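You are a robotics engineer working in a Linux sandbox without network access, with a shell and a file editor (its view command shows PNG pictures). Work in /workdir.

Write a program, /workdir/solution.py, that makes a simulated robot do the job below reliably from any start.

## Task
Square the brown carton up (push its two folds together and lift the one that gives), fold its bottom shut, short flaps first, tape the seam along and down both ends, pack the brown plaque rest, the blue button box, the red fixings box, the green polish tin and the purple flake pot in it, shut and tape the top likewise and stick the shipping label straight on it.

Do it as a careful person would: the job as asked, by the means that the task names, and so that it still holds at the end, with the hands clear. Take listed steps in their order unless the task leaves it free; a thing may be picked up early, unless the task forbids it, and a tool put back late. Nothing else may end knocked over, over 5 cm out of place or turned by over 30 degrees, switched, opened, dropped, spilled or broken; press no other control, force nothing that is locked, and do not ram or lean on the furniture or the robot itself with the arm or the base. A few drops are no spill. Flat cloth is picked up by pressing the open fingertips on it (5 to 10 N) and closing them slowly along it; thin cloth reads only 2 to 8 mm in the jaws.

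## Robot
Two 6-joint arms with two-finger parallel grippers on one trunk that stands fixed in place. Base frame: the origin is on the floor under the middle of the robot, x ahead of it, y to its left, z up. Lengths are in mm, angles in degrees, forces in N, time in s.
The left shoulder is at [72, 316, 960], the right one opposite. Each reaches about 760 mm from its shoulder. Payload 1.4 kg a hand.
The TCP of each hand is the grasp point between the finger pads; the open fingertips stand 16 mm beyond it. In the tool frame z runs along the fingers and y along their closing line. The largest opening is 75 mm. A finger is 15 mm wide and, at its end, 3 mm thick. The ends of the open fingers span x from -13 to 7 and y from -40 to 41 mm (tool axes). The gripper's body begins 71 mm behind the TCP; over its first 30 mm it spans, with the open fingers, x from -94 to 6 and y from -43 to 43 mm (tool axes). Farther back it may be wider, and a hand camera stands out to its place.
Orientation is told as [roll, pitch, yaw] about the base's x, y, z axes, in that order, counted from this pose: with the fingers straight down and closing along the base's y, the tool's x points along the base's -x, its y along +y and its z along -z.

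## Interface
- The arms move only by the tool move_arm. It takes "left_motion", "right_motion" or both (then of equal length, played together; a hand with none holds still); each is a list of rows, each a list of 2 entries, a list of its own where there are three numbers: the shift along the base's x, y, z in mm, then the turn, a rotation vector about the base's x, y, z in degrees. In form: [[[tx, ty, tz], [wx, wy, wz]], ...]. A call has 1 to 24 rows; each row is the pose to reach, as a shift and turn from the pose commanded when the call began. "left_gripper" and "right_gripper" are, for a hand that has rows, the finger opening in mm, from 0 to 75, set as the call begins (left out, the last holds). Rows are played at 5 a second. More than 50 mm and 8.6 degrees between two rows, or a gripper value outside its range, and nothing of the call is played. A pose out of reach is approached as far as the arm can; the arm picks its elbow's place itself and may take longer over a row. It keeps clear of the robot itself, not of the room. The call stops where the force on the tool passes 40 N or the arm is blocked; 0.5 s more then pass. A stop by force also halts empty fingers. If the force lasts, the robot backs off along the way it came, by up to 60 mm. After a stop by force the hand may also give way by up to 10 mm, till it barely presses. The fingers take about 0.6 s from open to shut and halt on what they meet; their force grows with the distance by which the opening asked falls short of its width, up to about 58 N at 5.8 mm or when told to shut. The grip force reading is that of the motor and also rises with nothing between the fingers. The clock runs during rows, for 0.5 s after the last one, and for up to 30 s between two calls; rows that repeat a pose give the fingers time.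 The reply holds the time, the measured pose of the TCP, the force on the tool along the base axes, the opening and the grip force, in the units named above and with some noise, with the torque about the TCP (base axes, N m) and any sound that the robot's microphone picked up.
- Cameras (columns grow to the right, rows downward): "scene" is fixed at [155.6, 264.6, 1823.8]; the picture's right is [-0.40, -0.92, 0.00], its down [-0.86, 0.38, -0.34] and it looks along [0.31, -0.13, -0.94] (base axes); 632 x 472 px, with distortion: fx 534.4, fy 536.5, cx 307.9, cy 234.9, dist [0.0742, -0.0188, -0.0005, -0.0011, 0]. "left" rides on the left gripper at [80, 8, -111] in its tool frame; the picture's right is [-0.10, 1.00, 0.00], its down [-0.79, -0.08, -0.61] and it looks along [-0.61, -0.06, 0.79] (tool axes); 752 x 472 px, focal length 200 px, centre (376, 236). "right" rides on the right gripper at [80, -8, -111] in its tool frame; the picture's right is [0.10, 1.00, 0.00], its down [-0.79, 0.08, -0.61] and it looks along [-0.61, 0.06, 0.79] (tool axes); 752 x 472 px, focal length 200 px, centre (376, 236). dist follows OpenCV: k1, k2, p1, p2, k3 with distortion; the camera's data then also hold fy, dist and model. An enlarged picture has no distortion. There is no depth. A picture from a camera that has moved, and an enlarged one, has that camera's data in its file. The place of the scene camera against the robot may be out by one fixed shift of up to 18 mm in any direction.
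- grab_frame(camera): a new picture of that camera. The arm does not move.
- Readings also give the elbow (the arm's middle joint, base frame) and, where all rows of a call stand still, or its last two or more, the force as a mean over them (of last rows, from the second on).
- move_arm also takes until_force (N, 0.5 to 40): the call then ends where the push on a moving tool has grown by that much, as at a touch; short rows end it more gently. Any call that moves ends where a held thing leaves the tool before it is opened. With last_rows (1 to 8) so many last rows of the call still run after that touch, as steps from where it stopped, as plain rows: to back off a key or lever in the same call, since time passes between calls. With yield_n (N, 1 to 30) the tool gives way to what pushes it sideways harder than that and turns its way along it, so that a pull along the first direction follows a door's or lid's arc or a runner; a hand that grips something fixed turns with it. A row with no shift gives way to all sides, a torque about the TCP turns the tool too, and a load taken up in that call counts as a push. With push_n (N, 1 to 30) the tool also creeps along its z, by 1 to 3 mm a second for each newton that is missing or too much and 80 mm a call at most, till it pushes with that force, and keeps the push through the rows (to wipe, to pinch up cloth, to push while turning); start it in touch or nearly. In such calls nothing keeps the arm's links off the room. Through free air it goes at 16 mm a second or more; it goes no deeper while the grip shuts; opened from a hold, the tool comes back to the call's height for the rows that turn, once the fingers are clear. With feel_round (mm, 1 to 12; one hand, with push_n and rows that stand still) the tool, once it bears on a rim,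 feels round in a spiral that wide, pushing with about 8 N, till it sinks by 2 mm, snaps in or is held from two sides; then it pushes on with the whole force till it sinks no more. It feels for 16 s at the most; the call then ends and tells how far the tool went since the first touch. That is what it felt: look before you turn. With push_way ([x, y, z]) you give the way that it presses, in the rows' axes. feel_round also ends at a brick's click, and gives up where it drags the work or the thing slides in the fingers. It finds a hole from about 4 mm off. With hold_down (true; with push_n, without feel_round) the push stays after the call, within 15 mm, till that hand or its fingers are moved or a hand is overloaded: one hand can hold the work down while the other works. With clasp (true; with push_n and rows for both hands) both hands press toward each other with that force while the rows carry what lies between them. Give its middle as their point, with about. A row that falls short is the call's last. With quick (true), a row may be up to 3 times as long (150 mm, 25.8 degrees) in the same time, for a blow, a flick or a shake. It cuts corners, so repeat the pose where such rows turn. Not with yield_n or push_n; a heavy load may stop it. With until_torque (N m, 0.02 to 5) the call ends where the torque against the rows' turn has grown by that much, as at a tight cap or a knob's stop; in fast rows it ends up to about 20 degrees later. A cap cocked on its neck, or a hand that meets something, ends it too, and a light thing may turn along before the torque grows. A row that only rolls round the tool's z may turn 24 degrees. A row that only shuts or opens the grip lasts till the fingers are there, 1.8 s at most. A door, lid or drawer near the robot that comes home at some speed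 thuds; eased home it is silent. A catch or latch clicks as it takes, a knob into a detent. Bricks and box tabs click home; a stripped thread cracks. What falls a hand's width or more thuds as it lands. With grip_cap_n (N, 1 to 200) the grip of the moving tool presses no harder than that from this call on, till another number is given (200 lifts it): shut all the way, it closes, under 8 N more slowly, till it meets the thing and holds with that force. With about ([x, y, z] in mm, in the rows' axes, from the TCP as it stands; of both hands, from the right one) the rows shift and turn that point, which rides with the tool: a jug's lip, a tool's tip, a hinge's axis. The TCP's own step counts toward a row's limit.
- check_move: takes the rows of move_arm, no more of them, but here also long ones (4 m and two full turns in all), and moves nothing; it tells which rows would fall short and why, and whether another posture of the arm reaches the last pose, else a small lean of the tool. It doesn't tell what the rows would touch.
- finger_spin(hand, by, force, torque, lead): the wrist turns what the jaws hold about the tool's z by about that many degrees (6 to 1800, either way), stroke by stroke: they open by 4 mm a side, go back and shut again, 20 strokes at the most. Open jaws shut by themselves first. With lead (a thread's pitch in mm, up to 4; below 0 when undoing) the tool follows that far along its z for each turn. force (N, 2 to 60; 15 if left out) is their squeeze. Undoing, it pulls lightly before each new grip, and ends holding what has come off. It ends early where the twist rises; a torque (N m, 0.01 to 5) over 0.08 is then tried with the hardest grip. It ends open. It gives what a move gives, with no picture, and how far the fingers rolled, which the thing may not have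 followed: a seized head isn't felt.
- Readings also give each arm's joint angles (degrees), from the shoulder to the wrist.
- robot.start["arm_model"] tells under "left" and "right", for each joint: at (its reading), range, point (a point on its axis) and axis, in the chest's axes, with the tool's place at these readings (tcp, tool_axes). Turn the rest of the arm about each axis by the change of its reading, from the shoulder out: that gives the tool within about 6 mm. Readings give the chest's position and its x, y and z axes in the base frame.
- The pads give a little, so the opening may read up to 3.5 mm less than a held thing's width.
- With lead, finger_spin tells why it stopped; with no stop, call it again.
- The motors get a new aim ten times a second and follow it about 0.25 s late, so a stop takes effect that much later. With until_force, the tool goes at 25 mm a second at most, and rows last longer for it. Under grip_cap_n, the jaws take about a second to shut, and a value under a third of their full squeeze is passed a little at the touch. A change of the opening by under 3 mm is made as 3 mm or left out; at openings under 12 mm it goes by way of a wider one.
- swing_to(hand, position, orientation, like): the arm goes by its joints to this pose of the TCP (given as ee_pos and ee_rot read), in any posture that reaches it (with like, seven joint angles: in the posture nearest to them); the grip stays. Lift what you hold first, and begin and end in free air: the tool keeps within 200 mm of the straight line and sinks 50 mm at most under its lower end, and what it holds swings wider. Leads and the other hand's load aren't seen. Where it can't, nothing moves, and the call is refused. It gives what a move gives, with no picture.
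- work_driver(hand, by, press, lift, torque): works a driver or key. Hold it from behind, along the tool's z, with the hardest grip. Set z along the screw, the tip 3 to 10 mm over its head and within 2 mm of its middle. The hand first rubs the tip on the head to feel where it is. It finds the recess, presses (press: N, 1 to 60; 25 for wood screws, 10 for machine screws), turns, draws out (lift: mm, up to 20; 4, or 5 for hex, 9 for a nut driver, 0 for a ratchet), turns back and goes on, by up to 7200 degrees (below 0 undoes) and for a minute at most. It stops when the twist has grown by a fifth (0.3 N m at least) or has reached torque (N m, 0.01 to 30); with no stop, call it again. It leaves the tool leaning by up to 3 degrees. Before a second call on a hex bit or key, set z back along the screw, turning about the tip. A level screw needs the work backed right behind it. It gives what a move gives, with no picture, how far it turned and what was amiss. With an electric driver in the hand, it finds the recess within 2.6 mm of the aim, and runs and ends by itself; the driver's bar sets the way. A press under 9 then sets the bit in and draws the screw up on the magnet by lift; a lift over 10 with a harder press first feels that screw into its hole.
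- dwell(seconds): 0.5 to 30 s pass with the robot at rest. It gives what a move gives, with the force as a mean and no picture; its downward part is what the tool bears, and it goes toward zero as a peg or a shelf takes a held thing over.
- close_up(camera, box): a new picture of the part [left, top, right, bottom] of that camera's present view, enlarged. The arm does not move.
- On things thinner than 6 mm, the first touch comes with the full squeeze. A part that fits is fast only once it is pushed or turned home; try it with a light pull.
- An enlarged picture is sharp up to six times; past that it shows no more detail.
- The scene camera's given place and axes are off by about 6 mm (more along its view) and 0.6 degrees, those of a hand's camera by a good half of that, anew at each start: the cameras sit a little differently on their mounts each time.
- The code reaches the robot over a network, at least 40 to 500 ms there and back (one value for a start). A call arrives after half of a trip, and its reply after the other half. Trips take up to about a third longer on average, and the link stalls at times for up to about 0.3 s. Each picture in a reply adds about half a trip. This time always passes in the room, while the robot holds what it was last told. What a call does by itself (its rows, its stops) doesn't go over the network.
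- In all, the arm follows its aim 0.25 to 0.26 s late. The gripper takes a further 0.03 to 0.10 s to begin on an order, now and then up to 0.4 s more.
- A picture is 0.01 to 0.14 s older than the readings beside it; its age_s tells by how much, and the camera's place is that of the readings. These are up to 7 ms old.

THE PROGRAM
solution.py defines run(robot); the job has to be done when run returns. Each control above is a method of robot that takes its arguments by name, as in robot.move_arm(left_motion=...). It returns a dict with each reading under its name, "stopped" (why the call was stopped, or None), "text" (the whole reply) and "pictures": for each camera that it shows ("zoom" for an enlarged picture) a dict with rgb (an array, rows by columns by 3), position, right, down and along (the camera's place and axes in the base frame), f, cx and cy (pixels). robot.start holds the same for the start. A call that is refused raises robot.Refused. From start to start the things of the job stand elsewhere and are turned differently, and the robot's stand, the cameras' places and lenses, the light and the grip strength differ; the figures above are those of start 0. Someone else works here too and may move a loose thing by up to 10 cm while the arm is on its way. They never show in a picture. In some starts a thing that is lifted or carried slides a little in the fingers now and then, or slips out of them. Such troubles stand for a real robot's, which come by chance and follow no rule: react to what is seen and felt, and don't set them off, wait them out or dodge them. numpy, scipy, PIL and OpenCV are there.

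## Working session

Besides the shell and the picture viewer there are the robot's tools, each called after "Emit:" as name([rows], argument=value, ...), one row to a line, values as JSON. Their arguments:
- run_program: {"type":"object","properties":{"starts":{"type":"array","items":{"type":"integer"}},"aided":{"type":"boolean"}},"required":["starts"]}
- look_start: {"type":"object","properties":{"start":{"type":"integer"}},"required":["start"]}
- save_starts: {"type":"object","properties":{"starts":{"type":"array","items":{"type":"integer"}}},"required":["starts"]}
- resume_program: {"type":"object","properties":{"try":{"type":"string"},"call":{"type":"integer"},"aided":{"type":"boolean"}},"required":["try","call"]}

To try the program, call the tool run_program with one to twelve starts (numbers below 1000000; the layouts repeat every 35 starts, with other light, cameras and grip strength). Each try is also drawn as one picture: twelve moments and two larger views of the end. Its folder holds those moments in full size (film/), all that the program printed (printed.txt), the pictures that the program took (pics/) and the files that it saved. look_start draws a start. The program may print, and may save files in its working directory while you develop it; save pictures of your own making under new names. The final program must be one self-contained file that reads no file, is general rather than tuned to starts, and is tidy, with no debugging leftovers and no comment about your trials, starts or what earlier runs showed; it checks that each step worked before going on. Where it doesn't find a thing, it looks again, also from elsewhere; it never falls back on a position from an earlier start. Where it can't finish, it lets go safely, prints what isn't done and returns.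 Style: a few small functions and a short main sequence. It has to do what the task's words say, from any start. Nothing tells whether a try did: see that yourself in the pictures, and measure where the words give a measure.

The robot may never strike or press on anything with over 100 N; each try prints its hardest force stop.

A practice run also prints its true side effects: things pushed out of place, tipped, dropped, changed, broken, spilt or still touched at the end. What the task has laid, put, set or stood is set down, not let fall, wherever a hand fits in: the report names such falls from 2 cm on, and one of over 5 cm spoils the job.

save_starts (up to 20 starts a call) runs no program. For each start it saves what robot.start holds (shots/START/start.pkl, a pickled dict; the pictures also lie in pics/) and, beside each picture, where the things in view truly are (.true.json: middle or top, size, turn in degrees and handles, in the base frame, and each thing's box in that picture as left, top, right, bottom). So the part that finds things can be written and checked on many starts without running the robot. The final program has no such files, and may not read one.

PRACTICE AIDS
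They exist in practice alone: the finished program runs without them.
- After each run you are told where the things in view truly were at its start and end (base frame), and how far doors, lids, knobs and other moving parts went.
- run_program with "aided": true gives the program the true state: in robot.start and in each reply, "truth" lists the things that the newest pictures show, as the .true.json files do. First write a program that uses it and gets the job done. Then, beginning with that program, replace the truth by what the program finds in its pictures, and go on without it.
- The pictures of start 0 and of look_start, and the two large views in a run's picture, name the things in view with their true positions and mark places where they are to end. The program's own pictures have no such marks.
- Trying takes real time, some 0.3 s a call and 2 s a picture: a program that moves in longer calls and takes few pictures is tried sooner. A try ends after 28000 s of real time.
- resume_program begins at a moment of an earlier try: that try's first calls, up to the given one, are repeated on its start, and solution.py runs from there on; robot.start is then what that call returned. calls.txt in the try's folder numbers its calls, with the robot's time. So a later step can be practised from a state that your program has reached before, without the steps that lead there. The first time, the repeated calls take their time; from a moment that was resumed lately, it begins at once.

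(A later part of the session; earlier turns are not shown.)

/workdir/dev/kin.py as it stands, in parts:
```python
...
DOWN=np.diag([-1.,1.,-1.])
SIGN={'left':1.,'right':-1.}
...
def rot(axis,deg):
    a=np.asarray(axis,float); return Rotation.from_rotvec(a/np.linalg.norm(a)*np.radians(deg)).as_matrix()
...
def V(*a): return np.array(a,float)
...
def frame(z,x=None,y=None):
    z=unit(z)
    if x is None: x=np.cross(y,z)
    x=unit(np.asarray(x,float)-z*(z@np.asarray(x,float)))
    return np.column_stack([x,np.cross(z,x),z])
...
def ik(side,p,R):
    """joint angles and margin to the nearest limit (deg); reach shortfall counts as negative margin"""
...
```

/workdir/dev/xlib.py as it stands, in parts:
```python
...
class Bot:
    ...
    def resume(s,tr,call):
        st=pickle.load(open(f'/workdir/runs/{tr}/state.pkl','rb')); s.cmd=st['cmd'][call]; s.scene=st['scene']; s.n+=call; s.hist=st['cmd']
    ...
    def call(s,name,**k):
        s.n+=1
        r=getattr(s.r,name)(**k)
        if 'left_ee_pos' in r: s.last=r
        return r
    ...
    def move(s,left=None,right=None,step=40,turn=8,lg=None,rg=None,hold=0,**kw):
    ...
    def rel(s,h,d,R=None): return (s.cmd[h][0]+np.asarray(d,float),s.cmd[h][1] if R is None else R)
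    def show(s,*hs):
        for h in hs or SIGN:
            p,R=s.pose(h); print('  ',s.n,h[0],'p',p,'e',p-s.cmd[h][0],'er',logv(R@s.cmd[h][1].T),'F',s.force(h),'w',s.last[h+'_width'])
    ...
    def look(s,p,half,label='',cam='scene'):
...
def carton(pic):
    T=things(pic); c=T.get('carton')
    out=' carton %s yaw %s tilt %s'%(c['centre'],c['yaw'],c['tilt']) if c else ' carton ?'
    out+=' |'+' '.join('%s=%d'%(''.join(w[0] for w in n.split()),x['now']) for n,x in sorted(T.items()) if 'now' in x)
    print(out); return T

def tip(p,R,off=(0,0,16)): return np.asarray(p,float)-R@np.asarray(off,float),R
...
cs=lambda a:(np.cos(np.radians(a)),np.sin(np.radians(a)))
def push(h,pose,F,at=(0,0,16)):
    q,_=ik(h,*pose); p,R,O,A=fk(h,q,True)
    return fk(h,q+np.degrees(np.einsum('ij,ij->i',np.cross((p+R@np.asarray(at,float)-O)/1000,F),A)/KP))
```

```bash
cd /workdir && ./L | cut -c1-330
```

```text
/workdir/runs/023_start29
   18 r p [434.7 -94.5 886.7] e [-1.8  2.4  0.8] er [ 1.5 -0.3  1. ] F [-5.3 -1.7  0.8] w 40.0
 carton [432.0, -77.0, 742.0] yaw -88.0 tilt 0 |bbf=0 btf=0 bw=50 fbf=0 ftf=0 rbf=0 rtf=0 rw=129
 carton [433.0, -78.0, 742.0] yaw -88.0 tilt 0 |bbf=0 btf=0 bw=112 rbf=0 rtf=0 rw=67
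 carton [423.0, 48.0, 742.0] yaw -88.0 tilt 0 |bbf=0 btf=0 bw=120 lbf=0 lw=59 rbf=0 rtf=0 rw=59
   25 r p [415.4  32.9 912. ] e [-6.9 11.7 28.4] er [7.1 2.4 1.2] F [ 1.1 -9.8 26.5] w 42.8
 carton [414.0, 137.0, 742.0] yaw -87.0 tilt 0 |bbf=0 bw=87 lbf=0 ltf=2 lw=92 rbf=0 rtf=0 rw=92
 carton [414.0, 137.0, 742.0] yaw -87.0 tilt 0 |btf=0 bw=112 lbf=0 ltf=1 lw=67 rbf=0 rtf=0 rw=67
 carton [414.0, 137.0, 742.0] yaw -87.0 tilt 0 |bbf=0 bw=74 lbf=0 ltf=4 lw=105 rbf=0 rtf=0 rw=105
  LIMIT right (array([40.3, 72.4, 13.5, 82. , 73.9, 39. ]), np.float64(-26.45665351331179))
   31 r p [393.3  83.5 881.3] e [  7.1 -19.4  22.1] er [-1.6 -2.1  0.8] F [  5.5 -15.2  32. ] w 40.0
 carton [418.0, 81.0, 755.0] yaw -90.0 tilt 6 |bbf=0 bw=45 lbf=0 ltf=0 lw=135 rbf=-1 rtf=0 rw=135
  LIMIT right (array([40.3, 71. , 13.5, 81.3, 72.8, 39.3]), np.float64(-26.457872307791668))
 carton [417.0, 87.0, 742.0] yaw -87.0 tilt 0 |bbf=0 bw=94 lbf=0 ltf=0 lw=85 rbf=-1 rtf=0 rw=85
 carton [417.0, 63.0, 748.0] yaw -88.0 tilt 3 |bbf=0 bw=56 lbf=0 ltf=0 lw=123 rbf=-1 rtf=0 rw=123
  LIMIT right (array([39. , 67.3, 25.7, 81.2, 81. , 36.3]), np.float64(-14.3027565702251))
   38 r p [413.3  49.6 885.4] e [-2.8 -6.6 14.4] er [0.4 0.3 0.5] F [ 1.1 -7.8 17.9] w 40.0
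 carton [419.0, 50.0, 751.0] yaw -88.0 tilt 4 |bbf=0 bw=45 lbf=0 ltf=0 lw=135 rbf=-1 rtf=0 rw=135
 carton [415.0, 42.0, 742.0] yaw -88.0 tilt 0 |btf=0 bw=86 lbf=0 ltf=0 lw=93 rbf=-1 rtf=0 rw=93
 carton [415.0, 42.0, 742.0] yaw -88.0 tilt 0 |bbf=0 bw=64 lbf=0 ltf=0 lw=115 rbf=-1 rtf=0 rw=115
09:06:32
```

```bash
cd /workdir && cat > solution.py <<'E'
import sys; sys.path.insert(0,'/workdir/dev')
from xlib import *
def run(robot):
    b=Bot(robot,29); b.resume('023_start29',19)
    c=V(432,-77,740); Rc=rot(Z,2); ex,ey=Rc[:,0],Rc[:,1]
    see=lambda l='': carton(b.look(c+Z*70,200,l))
    RR=lambda t: Rc@rot(X,t)@DOWN; I=np.interp
    U=lambda a: -ey*cs(a)[0]+Z*cs(a)[1]
    def vee(a,H,N,off=0):
        x=I(a,[60,90,110],[42,31,24]); return push('right',tip(c-120*ey+170*U(a)+7*Z+x*ey+off*(Z-ey),RR(I(a,[110,150],[30,0])),(0,20,16)),H*ey-N*Z)
    for top,N,wait in ((125,4,20),(135,10,0),(135,10,15),(135,20,15)):
        b.move(right=[vee(a,0,n) for a,n in ((125,4),(top,N))],step=15)
        if wait: b.call('dwell',seconds=wait)
        print(top,N,wait); b.show('right'); see()
        b.move(right=[vee(a,0,0) for a in (120,110,100)]+[vee(90,0,0,8),vee(80,0,0,15),vee(70,0,0,25)],step=15); T=see(); c[:2]=T['carton']['centre'][:2]; a=T['right wall']['now']
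        b.call('dwell',seconds=10); see()
        if N==20: return
        b.move(left=[tip(c+160*ey+80*Z,RR(-50)),tip(c+130*ey+25*Z,RR(-50))])
        b.move(right=[vee(a,0,0,15),vee(a,0,4)]+[vee(x,0,6) for x in np.linspace(a,110,5)],step=15)
        b.move(left=[b.rel('left',40*ey+20*Z),b.rel('left',140*ey+80*Z)]); T=see(); c[:2]=T['carton']['centre'][:2]
E
```

```text
(no output)
```

Emit:
resume_program(try="023_start29", call=19, aided=true)

```text
start 29: the program ran to its end; ended at 172 s after 39 calls; force stops 1, the hardest at 45 N; side effects: none; picture: runs/024_start29/film.png
truly, at the start (base frame, mm): brown carton middle [428.0, 80.0, 742.0], turned -85.0 degrees; brown plaque rest middle [417.0, 469.0, 767.0], turned 58.0 degrees; brown carton inside top [383.0, 76.0, 828.0], turned -85.0 degrees; blue button box middle [598.0, 305.0, 769.0], turned 58.0 degrees; red fixings box middle [570.0, 422.0, 770.0], turned 58.0 degrees; green polish tin middle [460.0, 396.0, 766.0], turned 58.0 degrees; purple flake pot middle [512.0, 334.0, 774.0], turned 58.0 degrees; shipping label middle [463.0, -480.0, 830.0], turned -92.0 degrees; label feeder middle [489.0, -481.0, 792.0], turned -92.0 degrees; packing board middle [510.0, -410.0, 747.0], turned -92.0 degrees; red tape gun middle [511.0, -325.0, 784.0], turned -2.0 degrees; brown carton right bottom flap middle [357.0, -133.0, 745.0], turned to -0.0 degrees (shut 90.0, open 0.0); brown carton back bottom flap middle [350.0, -98.0, 752.0], turned to 0.0 degrees (shut 90.0, open 0.0); brown carton right wall middle [447.0, -125.0, 745.0], turned to 2.0 degrees (shut 90.0, open 0.0); brown carton back wall middle [444.0, -89.0, 752.0], turned to 178.0 degrees (shut 90.0, open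 0.0); order board middle [522.0, 392.0, 747.0], turned 58.0 degrees
truly, at the end (base frame, mm): brown carton middle [432.0, -125.0, 742.0], turned -88.0 degrees; brown plaque rest middle [417.0, 469.0, 767.0], turned 58.0 degrees; brown carton inside top [388.0, -127.0, 828.0], turned -88.0 degrees; blue button box middle [598.0, 305.0, 769.0], turned 58.0 degrees; red fixings box middle [570.0, 422.0, 770.0], turned 58.0 degrees; green polish tin middle [460.0, 396.0, 766.0], turned 58.0 degrees; purple flake pot middle [512.0, 334.0, 774.0], turned 58.0 degrees; shipping label middle [463.0, -480.0, 830.0], turned -92.0 degrees; brown carton right wall middle [436.0, -241.0, 829.0], turned to 94.0 degrees (shut 90.0, open 0.0); brown carton right bottom flap middle [346.0, -244.0, 828.0], turned to 0.0 degrees (shut 90.0, open 0.0); brown carton right top flap middle [526.0, -238.0, 828.0], turned to 0.0 degrees (shut 90.0, open 0.0); brown carton left wall middle [428.0, 2.0, 828.0], turned to 94.0 degrees (shut 90.0, open 0.0); red tape gun middle [511.0, -325.0, 784.0], turned -2.0 degrees; brown carton left top flap middle [518.0, 5.0, 828.0], turned to 0.3 degrees (shut 90.0, open 0.0); brown carton left bottom flap middle [338.0, -1.0, 828.0], turned to -0.0 degrees (shut 90.0, open 0.0); brown carton back wall middle [432.0, -113.0, 915.0], turned to 86.0 degrees (shut 90.0, open 0.0)
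truly, parts that move: brown carton right bottom flap turns from 90 (shut) to 0 (open) degrees: -0 at the start, -0 to -0 on the way, 0 at the end; brown carton back bottom flap turns from 90 (shut) to 0 (open) degrees: 0 at the start, 0 to 0 on the way, 0 at the end; brown carton right wall turns from 90 (shut) to 0 (open) degrees: 2 at the start, 2 to 135.1 on the way, 94 at the end; brown carton back wall turns from 90 (shut) to 0 (open) degrees: 178 at the start, 45 to 178 on the way, 86 at the end; brown carton left wall turns from 90 (shut) to 0 (open) degrees: 18.4 at the start, 18.4 to 135 on the way, 94 at the end; brown carton right top flap turns from 90 (shut) to 0 (open) degrees: -0 at the start, -0 to -0 on the way, 0 at the end; brown carton left top flap turns from 90 (shut) to 0 (open) degrees: 0 at the start, 0 to 0.4 on the way, 0.3 at the end; brown carton left bottom flap turns from 90 (shut) to 0 (open) degrees: 0 at the start, 0 to 0 on the way, -0 at the end
```

```bash
cd /workdir && ./L | cut -c1-330
```

```text
/workdir/runs/024_start29
125 4 20
   21 r p [430.4 -99.5 884.7] e [-1.   3.3 -1.4] er [1.1 0.1 0. ] F [ 1.6 -0.1  1.1] w 40.0
 carton [429.0, -83.0, 742.0] yaw -89.0 tilt 0 |bbf=0 btf=0 bw=49 fbf=0 ftf=0 rbf=0 rtf=0 rw=130
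 carton [429.0, -83.0, 742.0] yaw -88.0 tilt 0 |bbf=0 btf=0 bw=96 rbf=0 rtf=0 rw=83
 carton [429.0, -83.0, 742.0] yaw -88.0 tilt 0 |bbf=0 btf=0 bw=96 rbf=0 rtf=0 rw=83
 carton [429.0, -83.0, 742.0] yaw -89.0 tilt 0 |bbf=0 btf=0 bw=67 lbf=0 lw=112 rbf=0 rtf=0 rw=112
135 10 0
   31 r p [423.2 -84.6 873.8] e [-2.1  4.  16. ] er [3.6 0.6 0.7] F [ 1.6 -6.1 24.8] w 40.0
 carton [429.0, -86.0, 742.0] yaw -89.0 tilt 0 |bbf=0 bw=45 lbf=0 ltf=0 lw=135 rbf=0 rtf=0 rw=135
 carton [432.0, -97.0, 742.0] yaw -88.0 tilt 0 |bbf=0 btf=0 bw=91 lw=88 rbf=0 rtf=0 rw=88
 carton [432.0, -97.0, 742.0] yaw -88.0 tilt 0 |bbf=0 btf=0 bw=91 lw=88 rbf=0 rtf=0 rw=88
 carton [432.0, -99.0, 742.0] yaw -88.0 tilt 0 |bbf=0 btf=0 bw=67 ltf=0 lw=112 rbf=0 rtf=0 rw=112
135 10 15
   42 r p [ 426.3 -100.6  873.9] e [-2.1  3.6 15.6] er [2.9 0.8 0.1] F [ 3.  -5.4 23.6] w 40.0
 carton [432.0, -101.0, 742.0] yaw -88.0 tilt 0 |bbf=0 bw=45 lbf=0 ltf=0 lw=135 rbf=0 rtf=0 rw=135
 carton [434.0, -112.0, 742.0] yaw -88.0 tilt 0 |bw=86 lbf=0 ltf=0 lw=94 rbf=0 rtf=0 rw=94
 carton [434.0, -112.0, 742.0] yaw -88.0 tilt 0 |bw=86 lbf=0 ltf=0 lw=94 rbf=0 rtf=0 rw=94
 carton [434.0, -114.0, 742.0] yaw -88.0 tilt 0 |bbf=0 btf=0 bw=67 lbf=0 lw=112 rbf=0 rtf=0 rw=112
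  NOTE 52 ['stopped in row 7 (right hand): the force on the tool passed its limit at 45 N (the readings are from after the stop); the commanded pose is now the measured one']
135 20 15
   53 r p [ 425.5 -123.2  877.5] e [-0.6 -0.2  0.8] er [-0.   0.1 -0. ] F [ 0.5 -0.6  4.6] w 40.0
 carton [431.0, -123.0, 742.0] yaw -88.0 tilt 0 |bbf=0 bw=45 lbf=0 ltf=0 lw=135 rbf=0 rtf=0 rw=135
 carton [432.0, -125.0, 742.0] yaw -88.0 tilt 0 |bw=86 lbf=0 ltf=0 lw=94 rbf=0 rtf=0 rw=94
 carton [432.0, -125.0, 742.0] yaw -88.0 tilt 0 |bw=86 lbf=0 ltf=0 lw=94 rbf=0 rtf=0 rw=94
09:09:28
```

```bash
cd /workdir
sed -n 30,40p runs/024_start29/calls.txt; cat > dev/t4.py <<'E'
from xlib import *
def clasp(h,c,pitch,beta,side):
    v=V(cs(pitch)[1],0,cs(pitch)[0]); n=-SIGN[h]*Y; z=n*cs(beta)[0]+v*cs(beta)[1]; R=frame(z,x=side*n)
    return tip(c-123.5*n,R)
for cx in (380,450,500):
  for beta in (30,45):
    for side in (1,-1):
        print(cx,beta,side,end=' ')
        for pitch,z in ((110,850),(155,915),(200,875)):
            q,m=ik('right',*clasp('right',V(cx,0,z),pitch,beta,side)); print(q.round().astype(int),end='')
        print()
E
python3 dev/t4.py
```

```text
30 72.2 s close_up
31 74.3 s move_arm
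32 74.5 s close_up
33 78.7 s move_arm
34 78.9 s close_up
35 89.8 s dwell
36 90.0 s close_up
37 92.0 s move_arm
38 94.9 s move_arm
39 96.6 s move_arm
40 96.8 s close_up
380 30 1 [ -1  45 150 -85  29  90][ -1  16 134   6  30  89][ -1  38 110  53  30  89]
380 30 -1 [  12   42  167 -103   41  -84][  9  -2 138   8  35 -76][  6  31 101  57  28 -77]
380 45 1 [  4  42 160 -94  49  92][  3   5 136  11  47  94][  3  34 104  60  44  94]
380 45 -1 [  25   38  171 -105   69  -81][ 17  -7 135  14  54 -71][ 12  31  93  64  42 -73]
450 30 1 [ -1  47 133 -70  29  90][ -1  28 116  12  30  89][ 0 50 86 64 30 89]
450 30 -1 [  9  39 152 -84  38 -85][  7  12 121  12  33 -79][  5  46  75  70  29 -79]
450 45 1 [  3  42 145 -77  48  91][  3  19 119  15  46  93][ 2 48 80 71 44 93]
450 45 -1 [ 18  35 157 -86  62 -83][ 14   8 119  17  52 -74][ 10  48  65  77  42 -76]
500 30 1 [  0  51 121 -61  30  90][  0  37 101  18  30  89][ 0 61 65 75 30 89]
500 30 -1 [  7  41 140 -74  37 -86][  6  22 108  17  33 -80][  5  60  48  83  29 -81]
500 45 1 [  3  44 132 -68  48  91][  2  28 105  20  46  93][ 2 61 55 82 44 93]
500 45 -1 [ 15  36 145 -76  59 -84][ 12  18 106  21  51 -76][  9  69  25  97  43 -77]
```

```bash
cd /workdir && ls && ls dev runs && cat dev/kin.py
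```

```text
L
dev
pics
runs
shots
solution.py
start0
view
dev:
__pycache__
ba.py
c1.py
c2.py
c3.py
c4.py
c5.py
c6.py
cal_0.pkl
cal_29.pkl
cal_7.pkl
k0.py
kin.py
lay.py
montage.py
sh.py
t1.py
t2.py
t3.py
t4.py
vis.py
xlib.py

runs:
003_start7
004_start2
005_start0
005_start29
005_start7
006_start29
007_start29
008_start29
009_start29
010_start29
011_start7
012_start7
013_start7
014_start29
015_start29
016_start29
017_start29
018_start29
019_start29
020_start29
021_start29
022_start29
023_start29
024_start29
import numpy as np
from scipy.spatial.transform import Rotation
np.set_printoptions(precision=1,suppress=True,linewidth=170)
X,Y,Z=np.eye(3)
DOWN=np.diag([-1.,1.,-1.])
SIGN={'left':1.,'right':-1.}
LIMITS=np.array([[-148,173],[-88,118],[2,175],[-88,88],[2,178],[-118,118.]])
def rot(axis,deg):
    a=np.asarray(axis,float); return Rotation.from_rotvec(a/np.linalg.norm(a)*np.radians(deg)).as_matrix()
def rotv(v): return Rotation.from_rotvec(np.radians(v)).as_matrix()
def logv(R): return np.degrees(Rotation.from_matrix(R).as_rotvec())
def unit(v):
    v=np.asarray(v,float); return v/np.linalg.norm(v)
def V(*a): return np.array(a,float)
def from_rpy(e): return Rotation.from_euler('xyz',e,degrees=True).as_matrix()@DOWN
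def to_rpy(R): return Rotation.from_matrix(R@DOWN).as_euler('xyz',degrees=True)
def frame(z,x=None,y=None):
    z=unit(z)
    if x is None: x=np.cross(y,z)
    x=unit(np.asarray(x,float)-z*(z@np.asarray(x,float)))
    return np.column_stack([x,np.cross(z,x),z])
def _rx(a): c,s=np.cos(a),np.sin(a); return np.array([[1,0,0],[0,c,-s],[0,s,c]])
def _ry(a): c,s=np.cos(a),np.sin(a); return np.array([[c,0,s],[0,1,0],[-s,0,c]])
def _rz(a): c,s=np.cos(a),np.sin(a); return np.array([[c,-s,0],[s,c,0],[0,0,1]])
def fk(side,q,full=False):
    s=SIGN[side]; q=np.radians(q)
    p0=V(60,300*s,960); R=_rz(-s*q[0]); p1=p0+20*R[:,0]; a=R[:,1]
    p2=p1+264*(R@_ry(q[1]))[:,2]
    p3=p2+252.25*(R@_ry(q[1]+q[2]-np.radians(13.765)))[:,2]
    R=R@_ry(q[1]+q[2]+q[3]); p4=p3+74*R[:,2]; a5=-s*R[:,0]
    R=R@_rx(-s*(q[4]-np.pi/2))@_rz(-s*q[5])
    p=p4+R@V(44,0,166.3)
    if full: return p,R,np.array([p0,p1,p2,p3,p4,p4]),np.array([-s*Z,a,a,a,a5,-s*R[:,2]])
    return p,R
def ik(side,p,R):
    """joint angles and margin to the nearest limit (deg); reach shortfall counts as negative margin"""
    s=SIGN[side]; w=p-R@V(44,0,166.3)-V(60,300*s,960)
    az=np.arctan2(w[1],w[0]); M=_rz(-az)@R; z=M[:,2]
    pitch=np.arctan2(z[0],z[2])
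    if pitch<-0.5: pitch+=2*np.pi
    b=-np.arcsin(np.clip(z[1],-1,1)); N=_rx(-b)@_ry(-pitch)@M; c=np.arctan2(N[1,0],N[0,0])
    r=np.hypot(w[0],w[1])-20-74*np.sin(pitch); h=w[2]-74*np.cos(pitch); d=np.hypot(r,h)
    e=np.arccos(np.clip((d*d-264**2-252.25**2)/(2*264*252.25),-1,1))
    q2=np.arctan2(r,h)-np.arctan2(252.25*np.sin(e),264+252.25*np.cos(e)); q3=e+np.radians(13.765)
    q=np.degrees([-s*az,q2,q3,pitch-q2-q3,np.pi/2-s*b,-s*c])
    return q,min((q-LIMITS[:,0]).min(),(LIMITS[:,1]-q).min(),516.25-d)
def six(q): return np.array(q)[[0,1,3,4,5,6]]
if __name__=='__main__':
    from lay import start
    for s in (0,3):
        d=start(s)
        for h in SIGN:
            q=six(d[h+'_joint angles']); p,R=fk(h,q); print(p-d[h+'_ee_pos'],to_rpy(R)-d[h+'_ee_rot'],ik(h,p,R)[0]-q)
    q=V(20,30,80,-20,40,70); print(ik('left',*fk('left',q)),ik('right',*fk('right',q)))
def sag(side,q):
    p,R,O,A=fk(side,q,True); tq=np.einsum('ij,ij->i',np.cross(p+R@V(-44,0,-130)-O,-Z),A)
    return V(0,0,0,.2,.3,0)*np.tanh(tq/15)+V(0,.3,.2,0,0,0)*tq/300
```

```bash
cd /workdir && cat dev/xlib.py && cat solution.py && cat L && cat dev/t4.py
```

```text
import pickle,time,os
from kin import *
class Bot:
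    def __init__(s,robot,cal):
        import sys; sys.stdout=open('log.txt','w',buffering=1)
        s.cal=pickle.load(open(f'/workdir/dev/cal_{cal}.pkl','rb')); s.off={'left':s.cal['x'][:6],'right':s.cal['x'][12:18]}; s.WR=rot(Z,s.cal['yaw']); s.Wt=s.cal['t']
        s.r=robot; s.last=robot.start; s.n=0; s.shots=[]
        if 'left_ee_pos' not in s.last: s.last=robot.dwell(seconds=0.5); s.n+=1
        s.cmd={h:s.pose(h) for h in SIGN}; s.scene=None
        if 'scene' in robot.start.get('pictures',{}): s.scene=robot.start['pictures']['scene']
    def resume(s,tr,call):
        st=pickle.load(open(f'/workdir/runs/{tr}/state.pkl','rb')); s.cmd=st['cmd'][call]; s.scene=st['scene']; s.n+=call; s.hist=st['cmd']
    hist={}
    def call(s,name,**k):
        s.n+=1
        r=getattr(s.r,name)(**k)
        if 'left_ee_pos' in r: s.last=r
        return r
    def mark(s,label=''):
        s.hist[s.n]=dict(s.cmd); pickle.dump(dict(cmd=s.hist,scene=s.scene),open('state.pkl','wb'))
        if label: print('== call',s.n,'t',s.last['time'],label)
    def raw(s,h): return np.array(s.last[h+'_ee_pos']),from_rpy(s.last[h+'_ee_rot'])
    def pose(s,h):
        q=s.q(h); p,R=fk(h,q+s.off[h]+sag(h,q)); return s.WR@p+s.Wt,s.WR@R
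    def joints(s,h,p,R):
        q,m=ik(h,s.WR.T@(np.asarray(p,float)-s.Wt),s.WR.T@R); q=q-s.off[h]-sag(h,q)
        return q,min((q-LIMITS[:,0]).min(),(LIMITS[:,1]-q).min(),q[2]-40)
    def order(s,h,p,R): return fk(h,s.joints(h,p,R)[0])
    def q(s,h): return six(s.last[h+'_joint angles'])
    def force(s,h): return np.array(s.last[h+'_wrist_force'])
    def swing(s,h,p,R):
        q,m=s.joints(h,p,R); po,Ro=fk(h,q)
        if m<1: print('  LIMIT swing',h,q,m)
        r=s.call('swing_to',hand=h,position=[float(x) for x in po],orientation=[float(x) for x in to_rpy(Ro)],like=[float(x) for x in np.insert(q,2,0)])
        s.cmd[h]=(np.array(p,float),R)
        if r['stopped']: print('STOP swing',r['stopped']); s.cmd[h]=s.pose(h)
        s.mark(); return r
    def move(s,left=None,right=None,step=40,turn=8,lg=None,rg=None,hold=0,**kw):
        W={h:(w if isinstance(w,list) else [w]) for h,w in (('left',left),('right',right)) if w is not None}
        G={h:g for h,g in (('left',lg),('right',rg)) if g is not None}
        nw=max([len(w) for w in W.values()]+[1])
        for h in G: W.setdefault(h,[s.cmd[h]])
        for h in W: W[h]=W[h]+[W[h][-1]]*(nw-len(W[h]))
        path={h:[] for h in W}; cur={h:s.cmd[h] for h in W}
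        for i in range(nw):
            D={h:(np.asarray(W[h][i][0],float)-cur[h][0],logv(W[h][i][1]@cur[h][1].T)) for h in W}
            n=max(1,int(np.ceil(max(max(np.linalg.norm(d)/step,np.linalg.norm(w)/turn) for d,w in D.values())-1e-6)))
            for h in W:
                path[h]+=[(cur[h][0]+D[h][0]*k/n,rotv(D[h][1]*k/n)@cur[h][1]) for k in range(1,n+1)]; cur[h]=path[h][-1]
        for h in W:
            path[h]+=[path[h][-1]]*hold
            ms=[s.joints(h,*x) for x in path[h]]; w=min(ms,key=lambda a:a[1])
            if w[1]<1: print('  LIMIT',h,w)
        N=len(next(iter(path.values())))
        for a in range(0,N,24):
            args=dict(kw)
            for h in W:
                p0,R0=s.order(h,*s.cmd[h]); args[h+'_motion']=[[(p-p0).tolist(),logv(R@R0.T).tolist()] for p,R in [s.order(h,*x) for x in path[h][a:a+24]]]
                if h in G and a==0: args[h+'_gripper']=float(G[h])
            r=s.call('move_arm',**args)
            for h in W: s.cmd[h]=path[h][min(a+24,N)-1]
            notes=[l for l in r['text'].split('\n') if not l.startswith(('left_','right_','time','chest')) and 'joints allow' not in l and 'stops so far' not in l]
            if notes: print('  NOTE',s.n,notes)
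            if r['stopped'] or 'out of reach' in r['text']:
                for h in W:
                    if r['stopped'] or h+' hand out of' in r['text']: s.cmd[h]=s.pose(h)
                if r['stopped']: break
        s.mark(); return r
    def rel(s,h,d,R=None): return (s.cmd[h][0]+np.asarray(d,float),s.cmd[h][1] if R is None else R)
    def show(s,*hs):
        for h in hs or SIGN:
            p,R=s.pose(h); print('  ',s.n,h[0],'p',p,'e',p-s.cmd[h][0],'er',logv(R@s.cmd[h][1].T),'F',s.force(h),'w',s.last[h+'_width'])
    def _keep(s,r,cam,key,label):
        pic=dict(r['pictures'][key]); pic.update(true={h:s.pose(h) for h in SIGN},cam=cam,n=s.n,label=label,truth=r.get('truth'),read={k:v for k,v in s.last.items() if k.startswith(('left','right'))},cmd=dict(s.cmd))
        from vis import cam_R
        x=s.cal['x']
        if cam=='scene': t=s.WR@(pic['position']+x[24:27])+s.Wt; R=s.WR@rotv(x[27:30])@cam_R(pic)
        else:
            y=x[:12] if cam=='left' else x[12:24]; p0,R0=s.raw(cam); p1,R1=s.pose(cam); dR=R1@rotv(y[6:9])@R0.T; t=p1+R1@y[9:12]+dR@(pic['position']-p0); R=dR@cam_R(pic)
        pic.update(position=t,right=R[:,0],down=R[:,1],along=R[:,2])
        if key=='scene': s.scene=pic
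        os.makedirs('pk',exist_ok=True); pickle.dump(pic,open('pk/%03d_%s.pkl'%(s.n,label or cam),'wb')); s.mark(); return pic
    def grab(s,cam,label=''): return s._keep(s.call('grab_frame',camera=cam),cam,cam,label)
    def zoom(s,cam,box,label=''): return s._keep(s.call('close_up',camera=cam,box=[int(b) for b in box]),cam,'zoom',label)
    def look(s,p,half,label='',cam='scene'):
        if cam=='scene': c=s.scene; W,H=632,472
        else:
            hp,R=s.pose(cam); g=SIGN[cam]; W,H=752,472
            c=dict(position=hp+R@V(80,8*g,-111),right=R@V(-.1*g,.995,0),down=R@V(-.786,-.079*g,-.61),along=R@V(-.607,-.06*g,.79),f=200,cx=376,cy=236)
        d=np.array(p)-c['position']; z=d@c['along']
        u=c['cx']+c['f']*(d@c['right'])/z; v=c['cy']+c['f']*(d@c['down'])/z; h=min(half*c['f']/abs(z),H/2); w=h*W/H
        u=np.clip(u,w,W-w); v=np.clip(v,h,H-h)
        return s.zoom(cam,[u-w,v-h,u+w,v+h],label)
def things(pic): return {x['name'].replace('brown carton ','').replace('brown carton','carton'):x for x in pic['truth']}
def carton(pic):
    T=things(pic); c=T.get('carton')
    out=' carton %s yaw %s tilt %s'%(c['centre'],c['yaw'],c['tilt']) if c else ' carton ?'
    out+=' |'+' '.join('%s=%d'%(''.join(w[0] for w in n.split()),x['now']) for n,x in sorted(T.items()) if 'now' in x)
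    print(out); return T

def tip(p,R,off=(0,0,16)): return np.asarray(p,float)-R@np.asarray(off,float),R
PARK={h:fk(h,V(-70,-20,100,70,90,0)) for h in SIGN}
KP=V(110,110,110,17,17,14)
cs=lambda a:(np.cos(np.radians(a)),np.sin(np.radians(a)))
def push(h,pose,F,at=(0,0,16)):
    q,_=ik(h,*pose); p,R,O,A=fk(h,q,True)
    return fk(h,q+np.degrees(np.einsum('ij,ij->i',np.cross((p+R@np.asarray(at,float)-O)/1000,F),A)/KP))
import sys; sys.path.insert(0,'/workdir/dev')
from xlib import *
def run(robot):
    b=Bot(robot,29); b.resume('023_start29',19)
    c=V(432,-77,740); Rc=rot(Z,2); ex,ey=Rc[:,0],Rc[:,1]
    see=lambda l='': carton(b.look(c+Z*70,200,l))
    RR=lambda t: Rc@rot(X,t)@DOWN; I=np.interp
    U=lambda a: -ey*cs(a)[0]+Z*cs(a)[1]
    def vee(a,H,N,off=0):
        x=I(a,[60,90,110],[42,31,24]); return push('right',tip(c-120*ey+170*U(a)+7*Z+x*ey+off*(Z-ey),RR(I(a,[110,150],[30,0])),(0,20,16)),H*ey-N*Z)
    for top,N,wait in ((125,4,20),(135,10,0),(135,10,15),(135,20,15)):
        b.move(right=[vee(a,0,n) for a,n in ((125,4),(top,N))],step=15)
        if wait: b.call('dwell',seconds=wait)
        print(top,N,wait); b.show('right'); see()
        b.move(right=[vee(a,0,0) for a in (120,110,100)]+[vee(90,0,0,8),vee(80,0,0,15),vee(70,0,0,25)],step=15); T=see(); c[:2]=T['carton']['centre'][:2]; a=T['right wall']['now']
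        b.call('dwell',seconds=10); see()
        if N==20: return
        b.move(left=[tip(c+160*ey+80*Z,RR(-50)),tip(c+130*ey+25*Z,RR(-50))])
        b.move(right=[vee(a,0,0,15),vee(a,0,4)]+[vee(x,0,6) for x in np.linspace(a,110,5)],step=15)
        b.move(left=[b.rel('left',40*ey+20*Z),b.rel('left',140*ey+80*Z)]); T=see(); c[:2]=T['carton']['centre'][:2]
#!/bin/bash
d=$(ls -d /workdir/runs/* | tail -1); echo $d; cat $d/log.txt; date +%T
from xlib import *
def clasp(h,c,pitch,beta,side):
    v=V(cs(pitch)[1],0,cs(pitch)[0]); n=-SIGN[h]*Y; z=n*cs(beta)[0]+v*cs(beta)[1]; R=frame(z,x=side*n)
    return tip(c-123.5*n,R)
for cx in (380,450,500):
  for beta in (30,45):
    for side in (1,-1):
        print(cx,beta,side,end=' ')
        for pitch,z in ((110,850),(155,915),(200,875)):
            q,m=ik('right',*clasp('right',V(cx,0,z),pitch,beta,side)); print(q.round().astype(int),end='')
        print()
```

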